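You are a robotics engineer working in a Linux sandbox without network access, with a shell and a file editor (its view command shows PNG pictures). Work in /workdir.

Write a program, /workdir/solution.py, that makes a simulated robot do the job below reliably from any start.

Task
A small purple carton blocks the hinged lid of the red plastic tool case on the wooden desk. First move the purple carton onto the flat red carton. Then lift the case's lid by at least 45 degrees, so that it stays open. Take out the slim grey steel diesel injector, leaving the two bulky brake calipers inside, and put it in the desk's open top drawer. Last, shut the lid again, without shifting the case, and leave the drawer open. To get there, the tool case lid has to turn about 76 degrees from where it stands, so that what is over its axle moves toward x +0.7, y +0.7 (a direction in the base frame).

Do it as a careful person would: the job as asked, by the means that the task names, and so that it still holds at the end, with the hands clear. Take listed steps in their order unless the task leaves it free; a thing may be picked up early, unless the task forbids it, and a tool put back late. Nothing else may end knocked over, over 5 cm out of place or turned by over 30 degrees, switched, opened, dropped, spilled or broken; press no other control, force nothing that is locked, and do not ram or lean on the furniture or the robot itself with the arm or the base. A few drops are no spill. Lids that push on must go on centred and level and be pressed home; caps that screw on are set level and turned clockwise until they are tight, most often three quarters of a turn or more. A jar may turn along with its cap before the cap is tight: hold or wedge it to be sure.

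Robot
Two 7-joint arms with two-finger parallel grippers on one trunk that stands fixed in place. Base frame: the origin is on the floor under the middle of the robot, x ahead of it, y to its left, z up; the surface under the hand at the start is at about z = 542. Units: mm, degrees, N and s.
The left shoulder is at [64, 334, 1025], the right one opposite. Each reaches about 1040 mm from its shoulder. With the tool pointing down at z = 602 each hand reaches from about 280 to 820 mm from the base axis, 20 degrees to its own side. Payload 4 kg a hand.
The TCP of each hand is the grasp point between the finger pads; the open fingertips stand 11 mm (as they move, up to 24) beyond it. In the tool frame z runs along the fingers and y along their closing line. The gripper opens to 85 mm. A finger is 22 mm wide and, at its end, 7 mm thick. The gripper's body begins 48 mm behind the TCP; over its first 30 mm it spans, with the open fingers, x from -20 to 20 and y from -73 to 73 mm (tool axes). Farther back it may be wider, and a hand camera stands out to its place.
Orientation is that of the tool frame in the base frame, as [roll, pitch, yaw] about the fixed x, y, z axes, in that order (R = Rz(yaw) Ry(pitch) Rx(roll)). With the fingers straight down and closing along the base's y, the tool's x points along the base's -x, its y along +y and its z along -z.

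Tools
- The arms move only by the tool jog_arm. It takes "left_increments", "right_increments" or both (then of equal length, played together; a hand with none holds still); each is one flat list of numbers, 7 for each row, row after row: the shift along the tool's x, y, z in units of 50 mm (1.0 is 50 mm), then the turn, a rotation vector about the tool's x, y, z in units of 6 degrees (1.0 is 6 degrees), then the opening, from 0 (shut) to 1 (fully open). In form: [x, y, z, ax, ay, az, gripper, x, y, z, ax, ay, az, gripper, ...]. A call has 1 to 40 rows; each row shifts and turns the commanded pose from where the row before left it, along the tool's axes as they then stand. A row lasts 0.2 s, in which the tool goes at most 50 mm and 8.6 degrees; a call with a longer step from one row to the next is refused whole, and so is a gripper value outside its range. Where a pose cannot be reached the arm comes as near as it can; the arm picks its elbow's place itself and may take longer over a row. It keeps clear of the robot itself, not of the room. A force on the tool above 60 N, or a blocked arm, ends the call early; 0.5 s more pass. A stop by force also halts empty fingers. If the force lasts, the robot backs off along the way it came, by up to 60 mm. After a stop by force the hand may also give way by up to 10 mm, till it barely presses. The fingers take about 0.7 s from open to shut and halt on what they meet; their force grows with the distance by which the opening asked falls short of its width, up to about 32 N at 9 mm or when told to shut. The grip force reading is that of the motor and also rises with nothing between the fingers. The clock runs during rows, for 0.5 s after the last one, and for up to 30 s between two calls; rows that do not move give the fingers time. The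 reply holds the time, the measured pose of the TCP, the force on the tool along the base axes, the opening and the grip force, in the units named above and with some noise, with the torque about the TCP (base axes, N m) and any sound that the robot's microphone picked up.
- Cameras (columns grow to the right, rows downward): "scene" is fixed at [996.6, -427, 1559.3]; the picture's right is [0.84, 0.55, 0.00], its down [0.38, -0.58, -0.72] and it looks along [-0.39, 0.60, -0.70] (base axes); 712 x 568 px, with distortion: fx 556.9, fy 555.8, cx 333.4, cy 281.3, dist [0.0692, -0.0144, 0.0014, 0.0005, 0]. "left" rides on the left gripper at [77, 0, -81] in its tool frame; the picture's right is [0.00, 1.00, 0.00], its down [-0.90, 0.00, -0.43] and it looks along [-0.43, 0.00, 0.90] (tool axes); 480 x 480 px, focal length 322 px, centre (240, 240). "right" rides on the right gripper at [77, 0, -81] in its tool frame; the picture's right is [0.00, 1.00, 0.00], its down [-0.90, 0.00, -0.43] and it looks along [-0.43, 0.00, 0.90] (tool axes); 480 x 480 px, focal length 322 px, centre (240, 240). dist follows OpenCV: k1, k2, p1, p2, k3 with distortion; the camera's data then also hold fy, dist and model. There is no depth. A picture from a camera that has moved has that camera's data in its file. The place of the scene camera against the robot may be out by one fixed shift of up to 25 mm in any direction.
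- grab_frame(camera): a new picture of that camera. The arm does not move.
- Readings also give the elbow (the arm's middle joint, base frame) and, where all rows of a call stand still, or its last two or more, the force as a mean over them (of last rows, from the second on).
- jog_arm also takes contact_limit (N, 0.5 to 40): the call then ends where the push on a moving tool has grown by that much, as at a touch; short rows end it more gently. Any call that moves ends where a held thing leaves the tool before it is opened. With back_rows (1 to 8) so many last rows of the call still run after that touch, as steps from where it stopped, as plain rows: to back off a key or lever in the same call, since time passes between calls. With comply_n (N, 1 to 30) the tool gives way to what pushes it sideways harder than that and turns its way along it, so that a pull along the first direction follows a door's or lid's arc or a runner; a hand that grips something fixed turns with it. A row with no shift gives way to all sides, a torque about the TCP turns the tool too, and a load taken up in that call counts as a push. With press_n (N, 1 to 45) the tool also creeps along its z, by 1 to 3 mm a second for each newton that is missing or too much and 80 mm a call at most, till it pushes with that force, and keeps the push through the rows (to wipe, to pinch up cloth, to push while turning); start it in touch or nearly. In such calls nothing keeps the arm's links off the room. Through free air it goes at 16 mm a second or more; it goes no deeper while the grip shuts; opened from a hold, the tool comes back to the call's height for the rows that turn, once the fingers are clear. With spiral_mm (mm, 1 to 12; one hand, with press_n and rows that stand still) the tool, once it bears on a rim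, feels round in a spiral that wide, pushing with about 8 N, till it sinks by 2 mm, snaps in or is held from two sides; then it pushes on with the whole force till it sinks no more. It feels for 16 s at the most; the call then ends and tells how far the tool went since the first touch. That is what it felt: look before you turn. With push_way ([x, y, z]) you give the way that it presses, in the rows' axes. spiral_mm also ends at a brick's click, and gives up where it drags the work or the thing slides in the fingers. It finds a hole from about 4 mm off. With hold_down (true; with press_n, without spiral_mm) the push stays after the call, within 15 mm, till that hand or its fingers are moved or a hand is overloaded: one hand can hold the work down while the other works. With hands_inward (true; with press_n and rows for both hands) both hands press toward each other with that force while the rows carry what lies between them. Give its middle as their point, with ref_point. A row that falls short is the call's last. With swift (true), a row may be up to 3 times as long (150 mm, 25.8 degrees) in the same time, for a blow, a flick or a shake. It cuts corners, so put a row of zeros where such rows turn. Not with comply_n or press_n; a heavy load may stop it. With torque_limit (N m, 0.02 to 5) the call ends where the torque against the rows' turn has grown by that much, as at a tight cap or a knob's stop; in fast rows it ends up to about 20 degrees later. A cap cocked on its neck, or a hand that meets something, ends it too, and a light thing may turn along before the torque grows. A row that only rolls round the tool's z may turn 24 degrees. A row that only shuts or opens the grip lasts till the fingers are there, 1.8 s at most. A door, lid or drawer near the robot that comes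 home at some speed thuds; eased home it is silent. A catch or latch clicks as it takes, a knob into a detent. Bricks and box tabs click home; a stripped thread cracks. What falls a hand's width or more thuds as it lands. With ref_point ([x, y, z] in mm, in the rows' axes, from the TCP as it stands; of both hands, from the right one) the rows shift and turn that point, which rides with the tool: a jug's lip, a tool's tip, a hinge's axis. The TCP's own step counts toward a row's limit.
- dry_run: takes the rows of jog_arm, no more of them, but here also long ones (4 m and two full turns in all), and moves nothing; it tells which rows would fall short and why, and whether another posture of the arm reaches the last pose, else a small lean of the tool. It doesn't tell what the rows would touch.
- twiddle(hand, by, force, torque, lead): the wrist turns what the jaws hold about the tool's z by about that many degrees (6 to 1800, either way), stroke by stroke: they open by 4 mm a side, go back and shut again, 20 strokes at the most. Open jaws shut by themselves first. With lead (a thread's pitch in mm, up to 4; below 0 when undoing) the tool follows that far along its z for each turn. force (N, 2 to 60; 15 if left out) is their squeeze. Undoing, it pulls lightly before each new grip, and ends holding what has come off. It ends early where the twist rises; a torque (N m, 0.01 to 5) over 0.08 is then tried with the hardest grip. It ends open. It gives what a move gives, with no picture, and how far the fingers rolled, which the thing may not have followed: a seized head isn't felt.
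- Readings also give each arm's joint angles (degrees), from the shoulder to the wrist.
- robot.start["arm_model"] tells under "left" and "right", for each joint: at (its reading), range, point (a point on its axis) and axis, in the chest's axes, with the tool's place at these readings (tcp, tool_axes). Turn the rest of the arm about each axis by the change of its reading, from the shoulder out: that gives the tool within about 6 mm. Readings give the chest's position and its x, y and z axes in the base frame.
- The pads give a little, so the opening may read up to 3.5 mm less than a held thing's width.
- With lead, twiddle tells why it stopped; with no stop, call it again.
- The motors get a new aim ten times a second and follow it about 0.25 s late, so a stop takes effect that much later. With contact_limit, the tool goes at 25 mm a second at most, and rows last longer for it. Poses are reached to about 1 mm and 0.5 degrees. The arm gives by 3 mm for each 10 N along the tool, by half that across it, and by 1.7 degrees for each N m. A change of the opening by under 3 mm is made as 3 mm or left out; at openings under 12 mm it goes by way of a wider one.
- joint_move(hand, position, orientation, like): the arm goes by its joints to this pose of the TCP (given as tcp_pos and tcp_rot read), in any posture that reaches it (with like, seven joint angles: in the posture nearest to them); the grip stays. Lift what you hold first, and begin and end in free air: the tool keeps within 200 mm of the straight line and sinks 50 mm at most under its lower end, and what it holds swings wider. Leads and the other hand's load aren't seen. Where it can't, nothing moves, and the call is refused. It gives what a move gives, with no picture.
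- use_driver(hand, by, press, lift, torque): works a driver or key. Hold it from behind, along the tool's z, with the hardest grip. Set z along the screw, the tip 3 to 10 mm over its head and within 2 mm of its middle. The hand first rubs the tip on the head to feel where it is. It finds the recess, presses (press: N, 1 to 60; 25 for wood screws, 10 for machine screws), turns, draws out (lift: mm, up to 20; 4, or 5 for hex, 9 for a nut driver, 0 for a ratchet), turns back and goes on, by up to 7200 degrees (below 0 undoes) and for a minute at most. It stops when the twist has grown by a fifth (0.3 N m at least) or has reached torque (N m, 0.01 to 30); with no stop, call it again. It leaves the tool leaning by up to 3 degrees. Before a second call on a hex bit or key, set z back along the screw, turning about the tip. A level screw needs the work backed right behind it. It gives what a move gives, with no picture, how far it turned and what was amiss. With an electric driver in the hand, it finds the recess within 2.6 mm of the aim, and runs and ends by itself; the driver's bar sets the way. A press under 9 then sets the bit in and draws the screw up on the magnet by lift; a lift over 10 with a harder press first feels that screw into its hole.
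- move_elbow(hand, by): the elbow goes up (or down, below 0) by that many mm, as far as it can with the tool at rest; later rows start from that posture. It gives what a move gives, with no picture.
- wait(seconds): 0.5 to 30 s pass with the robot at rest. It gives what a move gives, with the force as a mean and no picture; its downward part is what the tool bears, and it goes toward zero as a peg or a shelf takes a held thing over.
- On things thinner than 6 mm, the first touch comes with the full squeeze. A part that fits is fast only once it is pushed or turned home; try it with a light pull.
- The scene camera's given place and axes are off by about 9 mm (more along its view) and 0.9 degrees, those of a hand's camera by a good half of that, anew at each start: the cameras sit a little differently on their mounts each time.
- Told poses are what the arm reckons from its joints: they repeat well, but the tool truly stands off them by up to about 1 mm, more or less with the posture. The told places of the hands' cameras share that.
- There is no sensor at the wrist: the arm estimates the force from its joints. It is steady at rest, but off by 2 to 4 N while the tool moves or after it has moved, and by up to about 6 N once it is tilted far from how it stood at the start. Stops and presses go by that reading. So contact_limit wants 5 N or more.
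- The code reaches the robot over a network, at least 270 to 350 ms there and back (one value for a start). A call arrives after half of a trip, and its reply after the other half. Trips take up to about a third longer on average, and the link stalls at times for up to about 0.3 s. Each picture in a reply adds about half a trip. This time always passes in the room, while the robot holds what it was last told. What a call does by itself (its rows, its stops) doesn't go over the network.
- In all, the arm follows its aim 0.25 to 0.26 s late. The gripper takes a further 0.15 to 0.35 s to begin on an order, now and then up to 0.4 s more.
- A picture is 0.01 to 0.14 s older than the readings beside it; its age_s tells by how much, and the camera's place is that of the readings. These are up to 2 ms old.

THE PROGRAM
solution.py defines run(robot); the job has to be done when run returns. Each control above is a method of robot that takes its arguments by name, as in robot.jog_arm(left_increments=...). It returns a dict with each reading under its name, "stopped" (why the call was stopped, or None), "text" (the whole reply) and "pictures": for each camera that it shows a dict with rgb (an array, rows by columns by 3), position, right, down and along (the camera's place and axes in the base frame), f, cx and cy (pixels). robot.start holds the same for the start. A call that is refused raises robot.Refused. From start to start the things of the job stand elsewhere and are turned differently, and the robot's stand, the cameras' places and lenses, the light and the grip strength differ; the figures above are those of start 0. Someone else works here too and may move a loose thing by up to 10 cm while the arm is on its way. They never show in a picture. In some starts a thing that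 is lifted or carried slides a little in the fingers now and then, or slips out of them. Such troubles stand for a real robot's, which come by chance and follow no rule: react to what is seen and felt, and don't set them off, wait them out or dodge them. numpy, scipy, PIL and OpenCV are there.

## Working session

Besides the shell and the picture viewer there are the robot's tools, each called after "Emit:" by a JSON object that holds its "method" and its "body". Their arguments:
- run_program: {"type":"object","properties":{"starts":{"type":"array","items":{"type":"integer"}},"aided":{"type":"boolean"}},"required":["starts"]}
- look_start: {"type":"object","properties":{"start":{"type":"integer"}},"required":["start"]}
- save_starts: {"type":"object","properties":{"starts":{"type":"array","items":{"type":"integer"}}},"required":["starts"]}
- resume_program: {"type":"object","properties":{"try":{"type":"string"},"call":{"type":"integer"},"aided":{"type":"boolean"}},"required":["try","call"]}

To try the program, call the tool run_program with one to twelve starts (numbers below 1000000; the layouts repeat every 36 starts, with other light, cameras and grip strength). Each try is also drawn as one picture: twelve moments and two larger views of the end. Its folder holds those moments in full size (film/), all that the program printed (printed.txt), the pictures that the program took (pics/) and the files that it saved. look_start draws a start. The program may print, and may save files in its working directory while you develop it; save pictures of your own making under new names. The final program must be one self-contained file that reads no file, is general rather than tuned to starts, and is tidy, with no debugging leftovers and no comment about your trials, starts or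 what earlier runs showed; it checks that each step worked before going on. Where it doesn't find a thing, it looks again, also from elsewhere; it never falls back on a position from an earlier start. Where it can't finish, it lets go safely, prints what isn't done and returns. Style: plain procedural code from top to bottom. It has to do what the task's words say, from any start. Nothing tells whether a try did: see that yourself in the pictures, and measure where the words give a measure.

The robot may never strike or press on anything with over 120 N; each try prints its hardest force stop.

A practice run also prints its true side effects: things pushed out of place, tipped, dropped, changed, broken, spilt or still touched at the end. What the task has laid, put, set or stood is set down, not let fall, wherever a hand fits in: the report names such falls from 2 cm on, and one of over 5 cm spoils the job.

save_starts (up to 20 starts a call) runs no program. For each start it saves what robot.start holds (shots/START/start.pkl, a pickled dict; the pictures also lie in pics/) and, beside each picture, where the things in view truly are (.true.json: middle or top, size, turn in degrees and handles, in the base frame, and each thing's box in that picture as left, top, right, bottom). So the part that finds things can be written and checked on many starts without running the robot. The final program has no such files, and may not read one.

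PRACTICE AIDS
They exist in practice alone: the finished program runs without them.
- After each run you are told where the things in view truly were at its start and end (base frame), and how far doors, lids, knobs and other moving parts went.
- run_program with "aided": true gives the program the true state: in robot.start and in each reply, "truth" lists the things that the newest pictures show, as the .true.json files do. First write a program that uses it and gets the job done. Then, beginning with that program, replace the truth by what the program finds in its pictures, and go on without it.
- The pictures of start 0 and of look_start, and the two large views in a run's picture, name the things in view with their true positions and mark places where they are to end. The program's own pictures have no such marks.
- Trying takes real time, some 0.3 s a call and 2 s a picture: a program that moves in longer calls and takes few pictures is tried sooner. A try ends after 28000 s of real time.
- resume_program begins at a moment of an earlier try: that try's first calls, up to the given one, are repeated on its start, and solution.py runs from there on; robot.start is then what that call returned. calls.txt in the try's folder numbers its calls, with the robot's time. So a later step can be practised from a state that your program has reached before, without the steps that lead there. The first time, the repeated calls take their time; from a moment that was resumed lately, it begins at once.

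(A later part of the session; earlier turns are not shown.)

```bash
cd /workdir && cat src/p3_task.py
```

```text
# ---------------------------------------------------------------- looking for things

def calibrate(job, hand):
    """Learn how the hand's camera sits, and the case's exact place, from three rolled views of it."""
    middle = placed(job.case, (-CASE_DEPTH / 2, 0, 20 + job.lid))
    for distance in (300.0, 380.0):
        options = []
        for off, tilt, farther in product(range(-75, 31, 15), (30, 40, 50, 60), (0.0, 50.0)):
            axes = tool_axes(bearing(job.case[1][:, 0]) + off, tilt)
            position = middle - (distance + farther + job.lid) * axes[:, 2]
            poses = [(position, axes @ turn(UP, roll)) for roll in (-80.0, 0.0, 80.0)]
            options.append(option(abs(off) / 5 + abs(tilt - 40) + farther / 3, hand, poses))
        plan = best(job, options)
        if plan is None:
            continue
        begin(job, plan)
        views = [picture(job, hand)]
        for pose in plan.poses[1:]:
            move(job, hand, [pose])
            views.append(picture(job, hand))
        if fit_mount(job, hand, views):
            return
    raise Unfinished("the tool case cannot be measured")


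def survey(job):
    """Find the desk, its drawer and the case from where the hands are, then measure them from nearer by."""
    poses = {hand: pose_now(job, hand) for hand in HANDS}
    for axis, angle in ((Y, 0.0), (Y, -20.0), (X, -20.0), (X, 20.0), (Y, 15.0)):
        for hand, (position, axes) in poses.items() if angle else ():
            move(job, hand, [(position, turn(axis, angle) @ axes)])
        views = [picture(job, hand) for hand in HANDS]
        job.desk = see_desk(job, views)
        job.drawer_out = job.desk and see_drawer(job, views)
        job.case = job.drawer_out and see_case(job, views)
        if job.case:
            break
        job.desk = None
    else:
        raise Unfinished("the desk with its open drawer and the tool case cannot be found")
    calibrate(job, HANDS[0])
    view = look_at(job, placed(job.desk, (30, -150, DESK_TOP)), 500.0, slant=10.0)
    job.desk = see_desk(job, [view]) or job.desk
    job.drawer_out = see_drawer(job, [view]) or job.drawer_out
    job.red = see_red(job, view)


def search_points(job):
    """Points to look at that cover the case and the desk's working area."""
    around = [placed(job.desk, (x, y, DESK_TOP)) for x, y in ((130, -150), (80, -450), (380, -200))]
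    return [placed(job.case, (-CASE_DEPTH / 2, 0, LID_THICKNESS))] + around


def locate(job, see, name, last_seen):
    """Find a carton where it was last seen, or else anywhere on the desk, and measure it in a view aimed at it."""
    targets = [(last_seen[0], 300.0)] if last_seen else []
    for target, distance in targets + [(point, 420.0) for point in search_points(job)]:
        found = see(job, look_at(job, target, distance))
        if found and np.linalg.norm(found[0] - target) > 100.0:
            found = see(job, look_at(job, found[0], 300.0))
        if found:
            return found
    raise Unfinished(f"the {name} cannot be found")


def measure_lid(job):
    middle = placed(job.case, (-110, 0, 110))
    for aside in (-30.0, 20.0):
        angle = see_lid(job, look_at(job, middle, 480.0, slant=50.0, aside=aside))
        if angle is not None:
            job.lid = angle
            return
    raise Unfinished("the lid cannot be made out")


# ---------------------------------------------------------------- handling loose things

def holds(job, hand):
    return job.now[hand + "_opening"] > job.opening[hand] + 2.0 and job.now[hand + "_finger_force"] > 3.0


def carried(grasp, foot, spot, swing):
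    """The tool's pose that brings a held thing's foot onto the spot, swung about the vertical."""
    return spot + turn(UP, swing) @ (grasp[0] - foot), turn(UP, swing) @ grasp[1]


def swing_between(box, other):
    period = 180.0 if box[2][0] > box[2][1] else 90.0
    return wrapped(bearing(other[1][:, 0]) - bearing(box[1][:, 0]), period)


def same_place(box, other):
    return other is not None and np.linalg.norm(box[0] - other[0]) < 8.0 and abs(swing_between(box, other)) < 12.0


def set_down(job, hand, opening):
    """Lower what is held until a second touch confirms that it stands, then open the fingers."""
    for _ in range(8):
        pose = pose_now(job, hand)
        if not holds(job, hand):
            break
        if feel(job, hand, shifted(pose, -55.0)) and pose[0][2] - pose_now(job, hand)[0][2] < 3.0:
            break
    set_grip(job, hand, opening)


def pick(job, plan, box, see, attempt):
    """Close in on a thing, checking that it stays put, then grip and lift it. True if it is held.

    Close views can be too dark to tell, so every third attempt goes by touch and the width in the jaws alone.
    """
    def check(near):
        return near if attempt % 3 == 2 else see(job, picture(job, hand), near)

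    hand, (gate, hover, grasp, lifted) = plan.hand, plan.poses
    if hand not in job.mounts:
        calibrate(job, hand)
    begin(job, plan)
    move(job, hand, [hover], step=20.0)
    seen = check(box)
    if same_place(box, seen):
        hover, grasp = (carried(pose, box[0], seen[0], swing_between(box, seen)) for pose in (hover, grasp))
        blocked = move(job, hand, [hover, grasp], step=5.0, contact_limit=8.0)
        if not blocked and same_place(seen, check(seen)):
            set_grip(job, hand, plan.grip)
            if holds(job, hand) and plan.widths[0] < job.now[hand + "_opening"] < plan.widths[1]:
                if not move(job, hand, [lifted], step=12.0) and holds(job, hand):
                    return True
            set_down(job, hand, plan.opening)
    move(job, hand, [hover, gate], step=20.0)
    return False


def carry(job, hand, poses):
    """Take a held thing through the poses, higher up once it hangs low in the fingers. False if it is lost."""
    sag = 0.0
    for pose in poses:
        if move(job, hand, [shifted(pose, sag)], step=25.0) and holds(job, hand):
            sag = 50.0
            move(job, hand, [shifted(pose_now(job, hand), sag), shifted(pose, sag)], step=20.0)
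        if not holds(job, hand):
            return False
    return True


# ---------------------------------------------------------------- the purple carton

def carton_grasps(job):
    """Grasps across the carton: squarely, or askew so that the jaws turn it, or else by its ends."""
    centre, axes, half = job.purple
    options = []
    for hand, side, skew, tilt in product(HANDS, range(4), (0, -10, 10, -20, 20), range(10, 71, 10)):
        width, length = 2 * half[1 - side % 2], 2 * half[side % 2]
        if width > length and skew:
            continue
        heading = bearing(axes[:, 0]) + 90 * side
        inside = min((JAW_DEPTH - 14 * np.cos(np.radians(tilt))) / np.sin(np.radians(tilt)), length / 2)
        grasp = centre + turn(UP, heading) @ (inside - length / 2, 0, half[2] - 14), tool_axes(heading + skew, tilt)
        lifted = shifted(grasp, LID_TOP + 30 - foot_of(job.purple)[2])
        cost = change_cost(job, hand) + abs(tilt - 20) / 2 + abs(skew) + 1.5 * (width - PURPLE_SIZE[1])
        options.append(option(cost, hand, [shifted(grasp, 35, 80), shifted(grasp, 18, 35), grasp, lifted],
                              widths=(width - 4, width + 4), grip=width - 4.5, skew=skew))
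    return options


def carton_deliveries(job, plan, spots):
    """Ways to set the lifted carton on one of the spots; on the lid, lengthwise toward the other arm."""
    grasp, lifted = plan.poses[2:]
    other = shoulder(job, HANDS[plan.hand == HANDS[0]])
    options = []
    for spot, swing in product(spots, range(-165, 180, 15)):
        down = carried(grasp, foot_of(job.purple), spot, swing)
        cost = abs(swing) / 10
        if spot[2] > HINGE_HEIGHT:
            length = bearing(down[1][:, 1]) + (90 if plan.grip < PURPLE_SIZE[1] else 0)
            cost += abs(wrapped(length - bearing(spot - other), 180)) + np.linalg.norm(spot - other) / 5
        poses = [lifted, shifted(down, lifted[0][2] - down[0][2]), shifted(down, 28), down,
                 shifted(down, 18, 35), shifted(down, 60, 70)]
        options.append(option(cost, plan.hand, poses, spot=spot, swing=swing))
    return options


def plan_carton(job):
    """A grasp and a way onto the red carton, or else to a place on the lid that the other arm reaches."""
    handover = [placed(job.case, (x, y, LID_THICKNESS)) for x in (-195, -150) for y in (-70, 0, 80)]
    for spots in ([top_of(job.red)], handover):
        for plan in islice(workable(job, carton_grasps(job), ("purple",)), 40):
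            way = best(job, carton_deliveries(job, plan, spots), ("purple",), plan.last)
            if way:
                return plan, way
    raise Unfinished("the cartons are out of reach")


def place_carton(job, plan, way):
    """Carry the held carton to its spot and set it down; back it goes if the red carton has been moved."""
    hand, (lifted, above, near, _, *away) = plan.hand, way.poses
    for pose in (above, near):
        if not carry(job, hand, [pose]):
            away = [shifted(pose_now(job, hand), 40, 50)]
            break
        if not red_in_place(job, picture(job, hand)):
            carry(job, hand, [above, lifted])
            away = plan.poses[1::-1]
            break
    else:
        half = job.purple[2]
        job.purple = way.spot + half[2] * UP, turn(UP, way.swing + plan.skew) @ job.purple[1], half
    set_down(job, hand, WIDE)
    move(job, hand, away, step=20.0)


def move_carton(job):
    for attempt in range(10):
        job.red = locate(job, see_red, "flat red carton", job.red)
        job.purple = locate(job, see_purple, "purple carton", job.purple)
        if np.linalg.norm(foot_of(job.purple) - top_of(job.red)) < 20.0:
            return
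        plan, way = plan_carton(job)
        if pick(job, plan, job.purple, see_purple, attempt):
            place_carton(job, plan, way)
    raise Unfinished("the purple carton does not stay on the red carton")


# ---------------------------------------------------------------- the lid

def hook_pose(job, hook, angle, gap, below=0.0):
    """The open hand, rolled on its side, with its lower fingertip at the lip of the lid at this angle.

    The tip stands `gap` off the lid's front and `below` under the lip.
    """
    part = np.clip(angle / LID_OPEN, 0, 1)
    tilt, lean = (np.interp(part, (0, 1), ends) for ends in (hook.tilts, hook.leans))
    roll = 90.0 if hook.leans[1] < 0 else -90.0
    axes = tool_axes(bearing(job.case[1][:, 0]), tilt) @ turn(UP, roll) @ turn(Y, abs(lean))
    lid = lid_pose(job.case, angle)
    corners = np.array([(x, -np.sign(axes[2, 1]) * WIDE / 2, fingertip_reach(WIDE)) for x in (-11, 11)])
    tip = max(corners @ axes.T, key=lambda corner: corner @ lid[1][:, 0])
    return placed(lid, (-CASE_DEPTH - gap, hook.along, LIP_UNDERSIDE - below)) - tip, axes


def hooks(job):
    """Ways to hold a fingertip under the lip, each with its cost and hand."""
    for hand, low, high, lean, part, along in product(
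            HANDS, (45, 55, 62), (52, 62, 70), (-50, -35, -20, -5, 10, 25), (1.0, 0.3), (0.0, 25.0)):
        cost = change_cost(job, hand) + (62 - low) / 2 + abs(high - 62) / 2 + abs(lean + 10) / 4 + along / 4 - part
        clear = LIP_LENGTH / np.tan(np.radians(low)) + 3.0
        yield cost, hand, SimpleNamespace(tilts=(low, high), leans=(part * lean, lean), along=along, clear=clear)


def plan_raising(job, gap):
    """A way to swing the lid up by its lip, in a posture with as much strength for the catch as may be."""
    options = []
    for cost, hand, hook in hooks(job):
        outside = hook_pose(job, hook, 0, 22.0, hook.clear)
        poses = [shifted(outside, 50, 20), outside, hook_pose(job, hook, 0, gap, hook.clear)]
        poses += [hook_pose(job, hook, angle, gap) for angle in np.linspace(0, LID_OPEN, 6)]
        options.append(option(cost, hand, poses + [shifted(hook_pose(job, hook, LID_OPEN, 22.0, 25.0), 0, 50)], hook=hook))
    for lift in (21.0, 17.0, 13.0, 0.0):
        plan = best(job, options, ("lid",), lift=lift)
        if plan:
            return plan
    raise Unfinished("the lid is out of reach")


def unlatch(job, hand, under, raised):
    """Lift the lip off its catch, gently or else with a tug. True if the hand then bears the lid alone."""
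    for step in (2.0, 12.0, 30.0):
        unloaded = job.now[hand + "_force"][2]
        if not move(job, hand, [raised], step) and unloaded - job.now[hand + "_force"][2] < 12.0:
            return True
        move(job, hand, [under], step=5.0)
    return False


def swing_up(job, hand, hook, gap):
    """Lead the unlatched lid up along its arc, and back down if it is blocked. The angle at which it ends."""
    stages = np.linspace(4.0, LID_OPEN, 5)
    for start, end in zip(stages, stages[1:]):
        arc = [hook_pose(job, hook, a, np.interp(a, (40, 70), (gap, gap + 3))) for a in np.linspace(start, end, 7)[1:]]
        if move(job, hand, arc):
            move(job, hand, [hook_pose(job, hook, a, gap) for a in np.linspace(start, 0, 20)], step=10.0)
            return 0.0
    return LID_OPEN


def raise_lid(job, plan, gap):
    hand, hook = plan.hand, plan.hook
    outside, under = (hook_pose(job, hook, 0, distance, hook.clear) for distance in (22.0, gap))
    begin(job, plan)
    move(job, hand, [outside], step=15.0)
    if feel(job, hand, under):
        gap += np.linalg.norm(under[0] - pose_now(job, hand)[0])
    freed = unlatch(job, hand, hook_pose(job, hook, 0, gap, hook.clear), hook_pose(job, hook, 4.0, gap))
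    job.lid = swing_up(job, hand, hook, gap) if freed else 0.0
    away = [hook_pose(job, hook, job.lid, 22.0, 25.0), plan.poses[-1]] if job.lid else [outside, plan.poses[0]]
    move(job, hand, away, step=15.0)


def open_lid(job):
    for attempt, gap in enumerate((5.0, 3.0, 1.5)):
        if job.lid < 60.0:
            plan = plan_raising(job, gap)
            if attempt or plan.hand not in job.mounts:
                calibrate(job, plan.hand)
            raise_lid(job, plan, gap)
        measure_lid(job)
        if job.lid >= 60.0:
            return
    raise Unfinished("the lid does not stay open")


def lower_lid(job, press):
    """Draw the lid forward by a fingertip pressed on its edge, then let its lip ride down on that finger."""
    top, options = job.lid, []
    for cost, hand, hook in hooks(job):
        near = hook_pose(job, hook, top, 22.0, 14.0)
        outside = hook_pose(job, hook, 0, 22.0, hook.clear)
        poses = [shifted(near, 10, 60), near] + [hook_pose(job, hook, a, 5.0) for a in np.linspace(top + 1, 0, 6)]
        options.append(option(cost, hand, poses + [outside, shifted(outside, 50, 20)], hook=hook))
    plan = best(job, options, ("lid",))
    if plan is None:
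        raise Unfinished("the open lid is out of reach")
    hand, hook = plan.hand, plan.hook
    begin(job, plan)
    move(job, hand, [plan.poses[1]], step=20.0)
    move(job, hand, [hook_pose(job, hook, top, 10.0, 4.0), hook_pose(job, hook, top + 1, 7.0),
                     hook_pose(job, hook, top + 1, -press)], step=3.0)
    stages = np.linspace(top + 1, 6.0, 5)
    for start, end in zip(stages, stages[1:]):
        move(job, hand, [hook_pose(job, hook, a, np.interp(a, (42, 56), (5.0, -press))) for a in np.linspace(start, end, 9)[1:]])
    move(job, hand, [hook_pose(job, hook, 0, 5.0, hook.clear)], step=3.0)
    move(job, hand, plan.poses[-2:], step=15.0)
    measure_lid(job)


def press_lid(job):
    """Press the lid home over its catch. True if its top then lies at the height of a shut lid."""
    spot, options = placed(job.case, (35 - CASE_DEPTH, 0, LID_THICKNESS)), []
    for hand, off, tilt in product(HANDS, range(-75, 31, 15), range(10, 61, 10)):
        axes = tool_axes(bearing(job.case[1][:, 0]) + off, tilt)
        shut = spot - axes @ (-11, 0, fingertip_reach(0)), axes
        options.append(option(change_cost(job, hand) + tilt / 3 + abs(off) / 20, hand, [shifted(shut, 60, 20), shut], 0.0))
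    plan = best(job, options, ("lid",))
    if plan is None:
        raise Unfinished("the lid's top is out of reach")
    hand, (gate, shut) = plan.hand, plan.poses
    begin(job, plan)
    move(job, hand, [shifted(shut, 25)], step=15.0)
    feel(job, hand, shifted(shut, -10), 8.0)
    for force in (15.0, 25.0, 35.0, 45.0):
        if pose_now(job, hand)[0][2] > shut[0][2] + 3.0:
            send_rows(job, hand, np.zeros((6, 6)), press_n=force, push_way=(-UP @ shut[1]).tolist())
    home = pose_now(job, hand)[0][2] <= shut[0][2] + 3.0
    move(job, hand, [gate], step=15.0)
    return home


def shut_lid(job):
    measure_lid(job)
    for press in (4.0, 6.0, 8.0, 10.0):
        if job.lid > 6.0:
            lower_lid(job, press)
        if job.lid <= 6.0:
            home = press_lid(job)
            measure_lid(job)
            if home and job.lid < 1.6:
                return
    raise Unfinished("the lid does not shut")


# ---------------------------------------------------------------- the injector

def injector_grasp(job, injector, grasp, opening, cost):
    """The options of both hands to take the injector in this pose."""
    poses = [shifted(grasp, 60, 70), shifted(grasp, 30, 35), grasp,
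             shifted(grasp, HINGE_HEIGHT + 30 - foot_of(injector)[2])]
    for hand in HANDS:
        aside = wrapped(bearing(grasp[1][:, 0]) - bearing(grasp[0] - shoulder(job, hand)))
        yield option(cost + change_cost(job, hand) + abs(aside) / 10, hand, poses, opening, widths=(14, 33), grip=0.0)


def injector_grasps(job, injector):
    """Grasps as near as may be to the hexagon in the injector's middle; if it lies askew, the jaws turn it."""
    centre, length = injector[0], injector[1][:, 0]
    if abs(length[2]) > 0.95:
        for off, tilt, back in product(range(-180, 180, 15), range(0, 61, 10), (-5.0, 3.0, 11.0)):
            grasp = shifted((centre, tool_axes(bearing(job.case[1][:, 0]) + off, tilt)), back=back)
            yield from injector_grasp(job, injector, grasp, 55.0, abs(tilt - 15) / 2 + back / 2 + abs(wrapped(off, 60)))
        return
    for end, skew, tilt, along in product((0, 180), range(-45, 46, 15), range(-10, 51, 10), (0, -12, 12, -24, 24)):
        if abs(along) + abs(skew) <= 45:
            heading = bearing(length) + end + skew
            tips = turn(UP, heading) @ (tilt / 5, 0, 11 * abs(np.sin(np.radians(tilt))) - 10)
            grasp = shifted((centre + along * length + tips, tool_axes(heading, tilt)), back=fingertip_reach(20.0))
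            yield from injector_grasp(job, injector, grasp, 40.0 + 0.6 * abs(skew), abs(tilt - 15) / 2 + abs(along) + abs(skew))


def drawer_deliveries(job, plan, injector, room):
    grasp, lifted = plan.poses[2:]
    options = []
    for (spot, free), swing in product(room, range(-165, 180, 15)):
        down = carried(grasp, foot_of(injector), spot, swing)
        above = shifted(down, lifted[0][2] - down[0][2])
        poses = [lifted, above, shifted(down, 35), down, shifted(down, 15, 25), shifted(above, 0, 25)]
        options.append(option(abs(swing) / 10 + max(75 - free, 0), plan.hand, poses, 45.0, spot=spot))
    return options


def plan_injector(job, injector, room):
    for plan in islice(workable(job, injector_grasps(job, injector)), 40):
        way = best(job, drawer_deliveries(job, plan, injector, room), (), plan.last)
        if way:
            return plan, way
    raise Unfinished("the injector is out of reach")


def look_in_drawer(job, slant=10.0):
    return look_at(job, placed(job.desk, (-80, -215, DRAWER_FLOOR)), 420.0, slant)


def look_for_injector(job, target, floor, aside):
    """Look down on a place and, if the injector seems to be there, once more from the side."""
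    view = look_at(job, target, 300.0, slant=10.0)
    if floor == CASE_FLOOR:
        job.calipers = see_calipers(job, view)
    if blobs(injector_clue(job, view, floor) > 0, 200):
        return see_injector(job, [view, look_at(job, target, 300.0, slant=30.0, aside=aside)], floor)
    return None


def find_injector(job):
    """Look for the injector in the case, in the drawer, all over the desk, and once more from other sides."""
    inside, before = (placed(job.case, (x, 0, -20)) for x in (-150, -CASE_DEPTH - 50))
    for aside, slant in ((-40.0, 10.0), (40.0, 30.0)):
        found = look_for_injector(job, inside, CASE_FLOOR, aside)
        found = found or see_injector(job, [look_in_drawer(job, slant)], DRAWER_FLOOR)
        for target in [before] + search_points(job)[1:3]:
            found = found or look_for_injector(job, target, DESK_TOP, aside)
        if found:
            return found
    return None


def move_injector(job):
    room = see_drawer_room(job, look_in_drawer(job))
    injector, over_drawer = find_injector(job), False
    for attempt in range(10):
        if injector is None and over_drawer:
            print("The injector left the fingers in the drawer, but it does not show there.")
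            return
        if injector is None:
            raise Unfinished("the injector cannot be found")
        if floor_under(job, injector[0]) == DRAWER_FLOOR:
            return
        plan, way = plan_injector(job, injector, room)
        hand = plan.hand
        if pick(job, plan, injector, follow_injector, attempt):
            if carry(job, hand, way.poses[1:3]):
                set_down(job, hand, 45.0)
                move(job, hand, way.poses[4:], step=20.0)
            else:
                pose = pose_now(job, hand)
                move(job, hand, [shifted(pose, way.poses[0][0][2] + 20 - pose[0][2])], step=20.0)
        over_drawer = local(job.desk, pose_now(job, hand)[0])[0] < 0
        injector = over_drawer and see_injector(job, [look_in_drawer(job)], DRAWER_FLOOR) or find_injector(job)
    raise Unfinished("the injector does not stay in the fingers")


# ---------------------------------------------------------------- the job

def put_hands_away(job):
    for hand in HANDS:
        rest(job, hand)


def let_go(job):
    """Set down whatever a hand holds, and draw a hand that is down at the work clear of it."""
    for hand in HANDS:
        if holds(job, hand):
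            set_down(job, hand, min(job.now[hand + "_opening"] + 20.0, WIDE))
        pose = pose_now(job, hand)
        if hand not in job.resting and pose[0][2] < LID_TOP + CASE_DEPTH + 50:
            move(job, hand, [shifted(pose, 20, 60)], step=5.0, contact_limit=15.0)


def run(robot):
    start = robot.start
    job = SimpleNamespace(
        robot=robot, now=start, chest=(np.array(start["chest position"]), np.array(start["chest axes"]).T),
        arms={hand: {key: np.array(value) for key, value in start["arm_model"][hand].items()} for hand in HANDS},
        opening=dict.fromkeys(HANDS, WIDE), resting=set(), mounts={}, casts={},
        desk=None, drawer_out=None, case=None, lid=0.0, purple=None, red=None, calipers=[])
    steps = [(survey, "finding the desk and the tool case"),
             (move_carton, "moving the purple carton onto the red one"),
             (open_lid, "opening the lid"),
             (move_injector, "putting the injector in the drawer"),
             (shut_lid, "shutting the lid"),
             (put_hands_away, "putting the hands away")]
    setbacks = 0
    while steps and setbacks < 3:
        try:
            steps[0][0](job)
            steps.pop(0)
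        except (Unfinished, robot.Refused) as reason:
            print(f"Trouble while {steps[0][1]}: {reason}.")
            setbacks += 1
            let_go(job)
    print("Not done: " + "; ".join(name for _, name in steps) + "." if steps else "The job is done.")
```

```bash
cd /workdir && cat src/p9_debug.py ed.py fake.py vis.py; cat rp.py
```

```text
# ---- development wrapper
import sys as _sys, pickle as _pickle, time as _time
_run=run
_DROP=False
_tr={}
def _wrap(name,thing):
    f=globals()[name]
    def g(job,*a,**k):
        r=f(job,*a,**k);t=_tr.get(thing)
        if name=='see_lid': print('V lid',r and round(r,1),t and t['now'])
        elif name=='fit_mount': print('V mount',r,np.round(job.mounts.get(a[0],0),2),t and np.round(local(job.case,np.array(t['pivot'])),1))
        elif name=='see_drawer': print('V drawer',r and round(r),t and np.round(local(job.desk,np.array(t['top']))+[18,235,-542],1))
        else:
            x=''
            if r and 'injector' in name: x='case %s yaw %d tilt %d'%(local(job.case,r[0]).round(),wrapped(bearing(r[1][:,0])-bearing(job.case[1][:,0]),180),np.degrees(np.arccos(abs(r[1][2,0]))))
            if t and 'injector' in name: x+=' true %s yaw %d tilt %d'%(local(job.case,np.array(t['centre'])).round(),wrapped(t['yaw']+90-bearing(job.case[1][:,0]),180),t.get('tilt',0))
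            print('V',name,r and r[0].round(),'off',r and t and (r[0]-t['centre']).round(1),x)
        return r
    globals()[name]=g
for _a in (('see_lid','tool case lid'),('fit_mount','tool case lid'),('see_drawer','wooden desk top drawer'),('see_purple','box of stem seals'),('see_red','box of piston rings'),('see_injector','diesel injector'),('follow_injector','diesel injector')): _wrap(*_a)
class _Log:
    def __init__(s,r):
        s.r=r;s.start=r.start;s.Refused=r.Refused;s.n=0;s.last=r.start;s.pics=[];s.calls=[];s.t=_time.process_time()
    def __getattr__(s,name):
        f=getattr(s.r,name)
        def g(**kw):
            st=[];fr=_sys._getframe(1);job=None
            while fr and fr.f_code.co_name!='run':
                st.append('%s:%d'%(fr.f_code.co_name,fr.f_lineno));job=job or fr.f_locals.get('job');fr=fr.f_back
            s.n+=1
            try: r=f(**kw)
            except s.Refused as e:
                print(s.n,name,st[::-1],'REFUSED',e);raise
            tag='>'.join(x for x in st[::-1] if x.split(':')[0] not in('send_rows','move','picture','travel','<listcomp>'))
            if name=='grab_frame':
                p=dict(r['pictures'][kw['camera']]);p['png']=cv2.imencode('.png',p.pop('rgb'))[1]
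                p.update(hand=kw['camera'],n=s.n,tag=tag,truth=r.get('truth'),now={k:v for k,v in s.last.items() if k not in('pictures','truth','arm_model')},
                         job={k:(type(v)(v) if isinstance(v,(dict,set)) else v) for k,v in vars(job).items() if k not in('robot','now','arms')})
                _tr.clear();_tr.update({t['name']:t for t in r.get('truth') or [] if t['name']!='wooden desk top drawer' or 'top' in t})
                s.pics.append(p);print(s.n,'pic',kw['camera'],tag)
            else:
                h=kw.get('hand') or next((k.split('_')[0] for k in kw if k.endswith('_increments')),'right')
                ex=''
                q=np.array(r[h+'_joint angles'])
                if name=='joint_move': ex='dq %.1f'%np.abs(q-kw['like']).max()
                elif name=='jog_arm':
                    p,R=pose_now(job,h);qq=joints_now(job,h)
                    for row in np.reshape(kw[h+'_increments'],(-1,7)):
                        p=p+R@row[:3]*50;R=R@turn(row[3:6],6.);qq=solve(job,h,qq,(p,R)) if qq is not None else None
                    ex='err %.1f dq %s'%(np.linalg.norm(p-r[h+'_tcp_pos']),'-' if qq is None else '%.1f'%np.abs(q-qq).max())
                s.last=r
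                print(s.n,'t%.0f'%r['clock'],name[:3],h[0],tag,np.round(r[h+'_tcp_pos']).astype(int),'F',np.round(r[h+'_force'],1),'o',r[h+'_opening'],r[h+'_finger_force'],ex,*[l for l in r['text'].split('\n') if 'heard' in l],('STOP '+r['stopped']) if r['stopped'] else '')
            return r
        return g
def run(robot):
    L=_Log(robot)
    try: _run(L)
    finally:
        st={k:v for k,v in robot.start.items()}
        _pickle.dump((st,L.pics),open('log.pkl','wb'));print('cpu %.0f'%(_time.process_time()-L.t));print(' '*3000)
H,M,V,T='src/p0_head.py','src/p1_motion.py','src/p2_vision.py','src/p3_task.py'
def sub(f,a,b):
    s=open(f).read();assert s.count(a)==1,(f,a,s.count(a));open(f,'w').write(s.replace(a,b))
def between(f,a,b,new):
    s=open(f).read();i=s.index(a);j=s.index(b,i);open(f,'w').write(s[:i]+new+s[j:])
"""Kinematic stand-in robot to test planning offline."""
import sys,time,copy,numpy as np,importlib,types
from dev import load,truth
from scipy.spatial.transform import Rotation as Rot
def build(stub='src/p2_stub.py'):
    m=types.ModuleType('m');exec(compile(''.join(open(f).read() for f in ['src/p0_head.py','src/p1_motion.py',stub,'src/p3_task.py']),'all','exec'),m.__dict__);return m
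class Fake:
    class Refused(Exception):pass
    def __init__(s,m,n,rng=None,inj=None):
        s.m=m;s.start=load(n);s.th=copy.deepcopy(truth(n));s.r=dict(s.start);s.log=[];s.held=None
        s.job=types.SimpleNamespace(chest=(np.array(s.start["chest position"]),np.eye(3)),arms={h:{k:np.array(v) for k,v in s.start['arm_model'][h].items()} for h in m.HANDS})
        l=s.th['tool case lid'];s.case=(np.array(l['pivot']),m.turn(m.UP,m.bearing(l['axis'])-90))
        s.th['diesel injector']={'name':'diesel injector','centre':m.placed(s.case,inj if inj is not None else (-195,30,-14))}
        for k,c in(('a caliper',(-75,68,-17)),('b caliper',(-85,-73,-17))): s.th[k]={'name':k,'centre':m.placed(s.case,c),'yaw':m.bearing(s.case[1][:,0]),'size':[120,95,74]}
        s.start['truth']=list(s.th.values())
    def setq(s,h,q):
        p,R=s.m.arm_state(s.job,h,q)[0];s.r=dict(s.r);s.r.update({h+'_joint angles':q,h+'_tcp_pos':p,h+'_tcp_rot':Rot.from_matrix(R).as_euler('xyz',degrees=True),'stopped':None})
        if s.held and s.held[0]==h:
            t=s.th[s.held[1]];t['centre']=p+R@s.held[2];t['yaw']=s.m.bearing(R[:,1])+90
    def joint_move(s,hand,position,orientation,like): s.setq(hand,np.array(like));return s.r
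    def grab_frame(s,camera): return {'pictures':{camera:{}},'truth':list(s.th.values())}
    def jog_arm(s,contact_limit=None,**kw):
        (k,v),=kw.items();h=k.split('_')[0];q=np.array(s.r[h+'_joint angles']);p,R=s.m.arm_state(s.job,h,q)[0];m=s.m
        if sys._getframe(4).f_code.co_name=='set_down':
            t=s.th[s.held[1]];z=t['centre'][2];dz=z-(582 if z<700 else 800 if z<850 else 864)
            s.setq(h,m.solve(s.job,h,q,(p-[0,0,dz],R)));s.r['stopped']='touch';return s.r
        lo,hi=m.JOINT_LOW,m.JOINT_HIGH;m.JOINT_LOW,m.JOINT_HIGH=s.job.arms[h]['range'].T
        try:
          for r in np.reshape(v,(-1,7)):
            p=p+R@r[:3]*50;R=R@m.turn(r[3:6],6.);q=m.solve(s.job,h,q,(p,R))
            if q is None: raise s.Refused('FAKE: fell short in '+sys._getframe(3).f_code.co_name)
        finally: m.JOINT_LOW,m.JOINT_HIGH=lo,hi
        s.setq(h,q);w=r[6]*85;s.r[h+'_opening']=w;s.r[h+'_finger_force']=0;s.held=None
        for n,wd in (('box of stem seals',50 if w<60 else 80),('diesel injector',22)):
            if w<wd and np.linalg.norm(s.th[n]['centre']-p)<30:
                s.held=(h,n,R.T@(s.th[n]['centre']-p));s.r[h+'_opening']=wd;s.r[h+'_finger_force']=10
        names=[sys._getframe(i).f_code.co_name for i in (2,3,4)]
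        if 'press_lid' in names:s.th['tool case lid']['now']=0.
        if 'swing_up' in names:s.th['tool case lid']['now']=76.
        if 'lower_lid' in names:s.th['tool case lid']['now']=2.
        if 'feel' in names and 'press_lid' in names:
            s.setq(h,m.solve(s.job,h,q,(p+[0,0,10],R)));s.r['stopped']='touch'
        return s.r
if __name__=='__main__':
    m=build();b=m.begin
    def begin(job,plan):
        n=sys._getframe(1).f_code.co_name
        if n not in('look_at','calibrate'):
            R=plan.poses[0][1];print(n[:6],plan.hand[0],(plan.hook.tilts,plan.hook.leans[1],int(plan.hook.along)) if hasattr(plan,'hook') else (round(m.wrapped(m.bearing(R[:,1])+90-m.bearing(job.case[1][:,0]))),round(np.degrees(np.arccos(-R[2,2])))),*([int(plan.grip),plan.skew] if hasattr(plan,'skew') else []),end='|')
        b(job,plan)
    m.begin=begin
    for n in map(int,sys.argv[1:]):
        t=time.time();print(n,end=' ');m.run(Fake(m,n));print(' %.0fs'%(time.time()-t))
"""Offline access to the vision code."""
import types,glob,numpy as np,cv2,time,sys
np.set_printoptions(suppress=True,linewidth=200)
from dev import *
import fake
m=fake.build('src/p2_vision.py')
def newjob(st):
    return types.SimpleNamespace(now=st,mounts={},casts={},desk=None,drawer_out=None,case=None,lid=0.,purple=None,red=None,calipers=[],opening=dict.fromkeys(m.HANDS,85.))
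def view(job,p):
    job.now=p['now'];return m.make_view(job,p['hand'],p)
def T(p,n): return next((x for x in p['truth'] if x['name']==n and (n!='wooden desk top drawer' or 'top' in x)),None)
def truecase(p):
    l=T(p,'tool case lid');return np.array(l['pivot']),m.turn(m.UP,m.bearing(l['axis'])-90)
def truedesk(p):
    A=truecase(p)[1];return np.array(T(p,'wooden desk top drawer')['top'])*[1,1,0]+A@[18,235,0],A
def classes(v):
    im=np.zeros((480,480,3),np.uint8)
    for k,c in(('glare',(255,255,255)),('red',(0,0,255)),('brown',(0,80,160)),('wood',(80,220,240)),('purple',(255,0,128))): im[getattr(v,k)]=c
    im[v.hidden]=(0,100,0);return im
def bgr(v,gain=1): return np.clip(v.rgb[...,::-1]*gain,0,255).astype(np.uint8).copy()
def outline(im,v,pts,col=(0,255,0),sc=1):
    px=m.project(v,pts)
    if len(px)>2: cv2.polylines(im,[cv2.convexHull(np.round(((px+.5)*sc-.5)*16).astype(np.int32))],True,col,1,cv2.LINE_AA,4)
def label(im,t): cv2.putText(im,str(t),(3,16),0,.55,(0,255,255),2);return im
RUNS=[d[5:] for d in sorted(glob.glob('runs/010_*')+glob.glob('runs/012_*'))]
def setup(r):
    st,pics=runlog(r);job=newjob(st)
    vs=[m.make_view(job,h,st['pictures'][h]) for h in m.HANDS]
    job.desk=m.see_desk(job,vs);job.drawer_out=m.see_drawer(job,vs);job.case=m.see_case(job,vs)
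    for h in m.HANDS:
        P=[p for p in pics if 'calibrate' in p['tag'] and p['hand']==h]
        if P:
            job.lid=P[0]['job']['lid']
            if not m.fit_mount(job,h,[view(job,p) for p in P]): print('mount failed',r,h)
    job.lid=0.
    return job,pics
def boxerr(b,t,per):
    if b is None or t is None: return 'seen %s truth %s'%(b is not None,t is not None)
    return np.r_[b[0]-t['centre'],m.wrapped(m.bearing(b[1][:,0])-t['yaw'],per)].round(1)

def at(p):
    """job and view as they were at a logged picture"""
    job=types.SimpleNamespace(**p['job']);job.mounts=dict(job.mounts)
    return job,view(job,p)
def cl(h):
    im=np.zeros(h.shape+(3,),np.uint8);im[...,1]=np.clip(h,0,1)*255;im[...,2]=np.clip(-h,0,1)*160;return im
def truejob(n):
    st=load(n);th=truth(n);p={'truth':list(th.values())}
    job=newjob(st);job.chest=(np.array(st["chest position"]), np.array(st["chest axes"]).T);job.resting=set()
    job.arms={hand: {key: np.array(value) for key, value in st["arm_model"][hand].items()} for hand in m.HANDS}
    job.case=truecase(p);job.desk=truedesk(p);job.drawer_out=222.;job.mounts={h:np.zeros(6) for h in m.HANDS}
    r=th['box of piston rings'];job.red=(np.array(r['centre']),m.turn(m.UP,r['yaw']),m.RED_SIZE/2)
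    r=th['box of stem seals'];job.purple0=(np.array(r['centre']),m.turn(m.UP,r['yaw']),m.PURPLE_SIZE/2)
    job.purple=(job.red[0]+[0,0,42.5],*job.purple0[1:])
    return job

def replay(r):
    """yield (p,job,view) with logged job state but fresh casts"""
    st,pics=runlog(r);j=newjob(st)
    for h in m.HANDS: m.make_view(j,h,st['pictures'][h])
    def get(p):
        job=types.SimpleNamespace(**p['job']);job.mounts=dict(job.mounts);job.casts=j.casts
        return job,view(job,p)
    return pics,get
"""rp.py run cols width n n n ... -> /tmp/m.png"""
import sys,cv2
from dev import *
st,pics=runlog(sys.argv[1]);sel=sys.argv[4:]
ims=[]
for p in pics:
    if not sel or str(p['n']) in sel or any(not s.isdigit() and s in p['tag'] for s in sel):
        im=p['rgb'][...,::-1].copy();cv2.putText(im,'%d %s'%(p['n'],p['tag'][:50]),(3,12),0,.45,(0,255,255));ims.append(im)
mont(ims,'/tmp/m.png',int(sys.argv[2]),int(sys.argv[3]))
```

```bash
cd /workdir && for r in runs/020_*; do echo == $r; grep -E "Trouble|STOP|REFUSED|heard" $r/printed.txt | cut -c1-210 | grep -v "set_down.*STOP" | grep -v "press_lid.*STOP"; grep -c "pick" $r/printed.txt; done 2>&1 | cut -c1-220 | head -120
```

```text
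== runs/020_start101
18
== runs/020_start118
109 t296 jog r shut_lid:1213>press_lid:1201 [ 562 -550  865] F [-4.7  2.5  8.7] o 0.0 18.0 err 7.9 dq 0.9 heard: click 
16
== runs/020_start124
100 t250 jog r shut_lid:1213>press_lid:1201 [805 -74 866] F [-1.6  2.4  8.8] o 0.0 20.7 err 7.9 dq 1.8 heard: click 
16
== runs/020_start130
80 t201 jog r move_injector:1306>pick:976 [869  38 866] F [-0.3  1.  -2.3] o 0.0 32.5 err 1.0 dq 0.8 STOP stopped in row 8 (right hand): the held thing left the tool; the commanded pose is now the measured one
28
== runs/020_start131
125 t322 jog l shut_lid:1213>press_lid:1201 [850  73 867] F [-6.5 -1.3 10.7] o 0.0 21.8 err 8.3 dq 1.0 heard: click 
35
== runs/020_start134
16
== runs/020_start136
113 t289 jog l shut_lid:1213>press_lid:1201 [915 142 865] F [-4.6 -0.7  9.2] o 0.0 17.3 err 8.2 dq 1.2 heard: click 
25
== runs/020_start143
120 t318 jog l shut_lid:1213>press_lid:1201 [840 -42 864] F [-3.   2.8 11.2] o 0.0 33.3 err 8.3 dq 1.1 heard: click 
27
== runs/020_start147
16
== runs/020_start157
26
== runs/020_start79
130 t340 jog l shut_lid:1213>press_lid:1201 [866   5 865] F [0.7 0.7 9.5] o 0.0 19.3 err 8.1 dq 0.8 heard: click 
34
== runs/020_start81
68 t163 jog r move_injector:1307>carry:987 [490  74 615] F [0.  0.  3.3] o 15.6 35.0 err 2.3 dq 0.9 STOP stopped in row 11 (right hand): the held thing left the tool; the commanded pose is now the measured one
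96 t242 jog r shut_lid:1213>press_lid:1201 [768 -11 864] F [-5.6 -3.4 11.8] o 0.0 24.9 err 8.5 dq 1.7 heard: click 
16
```

```bash
cd /workdir && for r in runs/020_*; do echo == $r; grep -E "^V (see_inj|follow|lid)" $r/printed.txt | cut -c1-200; done | head -130
```

```text
== runs/020_start101
V lid 76.0 76.0
V see_injector [844. 111. 785.] off [-0.8  1.8  0.2] case [-194.   30.  -14.] yaw -17 tilt 1 true [-195.   29.  -14.] yaw 89 tilt 0
V follow_injector [846. 111. 785.] off [0.9 1.6 0.2] case [-193.   29.  -14.] yaw -17 tilt 1 true [-195.   29.  -14.] yaw 89 tilt 0
V follow_injector [848. 112. 785.] off [2.6 2.7 0.2] case [-191.   29.  -14.] yaw -17 tilt 1 true [-195.   29.  -14.] yaw 89 tilt 0
V see_injector [500.  87. 582.] off [ 1.4 -1.1  0. ] case [-453.  258. -217.] yaw -4 tilt 0 true [-454.  260. -217.] yaw 59 tilt 0
V lid 76.6 76.0
V lid 2.5 2.3
V lid 0.4 -0.0
== runs/020_start118
V lid 76.8 75.7
V see_injector [ 578. -520.  785.] off [-1.5  0.2  0.2] case [-196.   30.  -14.] yaw -14 tilt 2 true [-194.   29.  -14.] yaw -89 tilt 0
V follow_injector [ 579. -521.  785.] off [ 0.3 -0.7  0.2] case [-194.   29.  -14.] yaw -14 tilt 2 true [-194.   29.  -14.] yaw -89 tilt 0
V follow_injector [ 581. -520.  785.] off [ 2.3 -0.4  0.2] case [-192.   29.  -14.] yaw -14 tilt 2 true [-194.   29.  -14.] yaw -89 tilt 0
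V see_injector [ 342. -292.  582.] off [ 0.7 -0.6  0.3] case [-434.  255. -217.] yaw -77 tilt 13 true [-435.  256. -217.] yaw 14 tilt 0
V lid 76.7 75.7
V lid 1.6 2.5
V lid 0.0 -0.0
== runs/020_start124
V lid 77.0 75.8
V see_injector [799. -36. 785.] off [-0.1  0.3  0.1] case [-196.   30.  -14.] yaw -41 tilt 1 true [-196.   30.  -14.] yaw -89 tilt 0
V follow_injector [800. -35. 785.] off [1.2 0.7 0.1] case [-195.   30.  -14.] yaw -41 tilt 1 true [-196.   30.  -14.] yaw -89 tilt 0
V follow_injector [801. -35. 785.] off [2.3 1.3 0.1] case [-194.   29.  -14.] yaw -41 tilt 1 true [-196.   30.  -14.] yaw -89 tilt 0
V see_injector [461.  48. 580.] off [ 1.4  2.  -1.8] case [-376.  328. -219.] yaw 17 tilt 27 true [-378.  328. -217.] yaw 45 tilt 0
V lid 77.0 75.8
V lid 2.3 2.5
V lid 0.0 -0.0
== runs/020_start130
V lid 76.5 75.7
V see_injector [867.  36. 785.] off [-1.7 -0.3  0.1] case [-196.   31.  -14.] yaw -15 tilt 0 true [-194.   30.  -14.] yaw 89 tilt 0
V follow_injector [868.  35. 785.] off [-1.1 -1.2  0.1] case [-196.   30.  -14.] yaw -15 tilt 0 true [-194.   30.  -14.] yaw 89 tilt 0
V follow_injector [869.  36. 785.] off [ 0.4 -0.1  0.1] case [-194.   30.  -14.] yaw -15 tilt 0 true [-194.   30.  -14.] yaw 89 tilt 0
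V see_injector [867.  35. 785.] off [-1.4 -0.2  0.1] case [-197.   31.  -14.] yaw -14 tilt 0 true [-196.   30.  -14.] yaw 89 tilt 0
V follow_injector [868.  34. 785.] off [-0.5 -0.9  0.1] case [-197.   30.  -14.] yaw -14 tilt 0 true [-196.   30.  -14.] yaw 89 tilt 0
V follow_injector [869.  35. 785.] off [0.7 0.2 0.1] case [-195.   30.  -14.] yaw -14 tilt 0 true [-196.   30.  -14.] yaw 89 tilt 0
V see_injector [597.  41. 582.] off [-2.  -1.9  0.1] case [-382.  227. -217.] yaw -48 tilt 1 true [-379.  227. -217.] yaw 44 tilt 0
V lid 76.5 75.7
V lid 2.1 2.2
V lid 0.0 -0.0
== runs/020_start131
V lid 76.4 76.4
V see_injector [845. 109. 785.] off [1.9 2.5 0.2] case [-196.   30.  -14.] yaw -16 tilt 1 true [-199.   30.  -14.] yaw 89 tilt 0
V follow_injector [844. 109. 785.] off [0.5 1.6 0.2] case [-198.   31.  -14.] yaw -16 tilt 1 true [-199.   30.  -14.] yaw 89 tilt 0
V follow_injector [845. 111. 785.] off [2.3 3.5 0.2] case [-195.   31.  -14.] yaw -16 tilt 1 true [-199.   30.  -14.] yaw 89 tilt 0
V see_injector [452.  67. 582.] off [ 0.8 -2.   0.2] case [-502.  281. -217.] yaw -37 tilt 1 true [-501.  282. -217.] yaw 59 tilt 0
V lid 76.1 76.4
V lid 3.4 2.4
V lid 1.2 -0.0
== runs/020_start134
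V lid 76.2 75.5
V see_injector [807.  -1. 785.] off [-1.1 -1.9  0.1] case [-195.   30.  -14.] yaw -46 tilt 0 true [-193.   31.  -14.] yaw -89 tilt 0
V follow_injector [809.  -1. 785.] off [ 0.7 -1.9  0.1] case [-194.   29.  -14.] yaw -46 tilt 0 true [-193.   31.  -14.] yaw -89 tilt 0
V follow_injector [810.  -0. 785.] off [ 1.9 -1.3  0.1] case [-193.   28.  -14.] yaw -46 tilt 0 true [-193.   31.  -14.] yaw -89 tilt 0
V see_injector [480.  19. 582.] off [-1.2 -3.3  0.2] case [-413.  275. -217.] yaw -39 tilt 2 true [-409.  277. -217.] yaw 45 tilt 0
V lid 76.2 75.5
V lid 1.4 2.2
V lid 0.0 -0.0
== runs/020_start136
V lid 76.3 75.9
V see_injector [915. 180. 785.] off [-0.   0.6  0. ] case [-195.   31.  -14.] yaw -49 tilt 0 true [-196.   30.  -14.] yaw 89 tilt 0
V follow_injector [917. 179. 785.] off [1.6 0.2 0. ] case [-195.   29.  -14.] yaw -49 tilt 0 true [-196.   30.  -14.] yaw 89 tilt 0
V follow_injector [917. 179. 785.] off [2.4 0.3 0. ] case [-194.   29.  -14.] yaw -49 tilt 0 true [-196.   30.  -14.] yaw 89 tilt 0
V see_injector [523. 105. 582.] off [ 0.4 -1.2  0.1] case [-523.  258. -217.] yaw -22 tilt 0 true [-522.  259. -217.] yaw -89 tilt 0
V lid 76.2 75.9
V lid 2.7 2.5
V lid 0.5 -0.0
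== runs/020_start143
V lid 76.4 75.8
V see_injector [841.  -8. 785.] off [-0.3 -0.5  0.1] case [-195.   30.  -14.] yaw -13 tilt 0 true [-195.   30.  -14.] yaw 89 tilt 0
V follow_injector [841.  -8. 785.] off [ 0.1 -0.9  0.1] case [-195.   29.  -14.] yaw -13 tilt 0 true [-195.   30.  -14.] yaw 89 tilt 0
V follow_injector [842.  -7. 785.] off [1.  0.1 0.1] case [-194.   29.  -14.] yaw -13 tilt 0 true [-195.   30.  -14.] yaw 89 tilt 0
V see_injector [489.  71. 582.] off [ 0.8 -1.4  0.2] case [-388.  335. -217.] yaw -17 tilt 2 true [-387.  336. -217.] yaw 89 tilt 0
V lid 76.7 75.8
V lid 2.6 2.4
V lid 0.4 -0.0
== runs/020_start147
V lid 76.9 75.9
V see_injector [805. -40. 785.] off [-0.1  1.6  0.1] case [-196.   31.  -14.] yaw -42 tilt 1 true [-197.   30.  -14.] yaw -89 tilt 0
V follow_injector [806. -41. 785.] off [0.8 1.3 0.1] case [-195.   30.  -14.] yaw -42 tilt 1 true [-197.   30.  -14.] yaw -89 tilt 0
V follow_injector [807. -40. 785.] off [1.5 2.1 0.1] case [-194.   30.  -14.] yaw -42 tilt 1 true [-197.   30.  -14.] yaw -89 tilt 0
V see_injector [461.  42. 582.] off [-1.1  0.3  0.1] case [-382.  331. -217.] yaw -54 tilt 0 true [-382.  330. -217.] yaw 45 tilt 0
V lid 77.0 75.9
V lid 2.4 2.3
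V lid 0.0 -0.0
== runs/020_start157
V lid 76.3 75.3
V see_injector [756. -50. 785.] off [-1.4 -0.1  0.3] case [-195.   30.  -14.] yaw -14 tilt 2 true [-194.   29.  -14.] yaw 89 tilt 0
V follow_injector [758. -49. 785.] off [1.2 0.9 0.3] case [-192.   29.  -14.] yaw -14 tilt 2 true [-194.   29.  -14.] yaw 89 tilt 0
V follow_injector [755. -53. 785.] off [-2.3 -3.4  0.3] case [-198.   28.  -14.] yaw -14 tilt 2 true [-194.   29.  -14.] yaw 89 tilt 0
V see_injector [490.  -9. 582.] off [-0.4 -1.6  0. ] case [-353.  248. -217.] yaw -46 tilt 0 true [-351.  249. -217.] yaw 44 tilt 0
V lid 76.2 75.3
V lid 1.6 2.4
V lid 0.0 -0.0
== runs/020_start79
V lid 77.2 76.1
V see_injector [864.  39. 785.] off [-1.3 -0.9  0.1] case [-198.   30.  -14.] yaw 14 tilt 1 true [-196.   30.  -14.] yaw -89 tilt 0
V follow_injector [864.  38. 785.] off [-1.3 -1.7  0.1] case [-198.   30.  -14.] yaw 14 tilt 1 true [-196.   30.  -14.] yaw -89 tilt 0
V follow_injector [864.  39. 785.] off [-0.8 -0.7  0.1] case [-197.   30.  -14.] yaw 14 tilt 1 true [-196.   30.  -14.] yaw -89 tilt 0
V see_injector [594.  59. 582.] off [-0.7 -2.8  0. ] case [-374.  235. -217.] yaw -42 tilt 0 true [-371.  236. -217.] yaw 60 tilt 0
V lid 77.0 76.1
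V lid 2.3 2.5
V lid 0.0 -0.0
== runs/020_start81
V lid 76.5 75.3
V see_injector [763.  28. 785.] off [-2.1 -2.2  0.1] case [-195.   31.  -14.] yaw -41 tilt 1 true [-192.   31.  -14.] yaw 89 tilt 0
V follow_injector [764.  28. 785.] off [-0.9 -2.4  0.1] case [-194.   30.  -14.] yaw -41 tilt 1 true [-192.   31.  -14.] yaw 89 tilt 0
V follow_injector [765.  29. 785.] off [-0.3 -1.4  0.1] case [-193.   30.  -14.] yaw -41 tilt 1 true [-192.   31.  -14.] yaw 89 tilt 0
V see_injector [487.  68. 582.] off [-2. -3.  0.] case [-361.  255. -217.] yaw 39 tilt 0 true [-357.  255. -217.] yaw -89 tilt 0
V lid 75.9 75.3
V lid 0.9 2.5
V lid 0.0 -0.0
```

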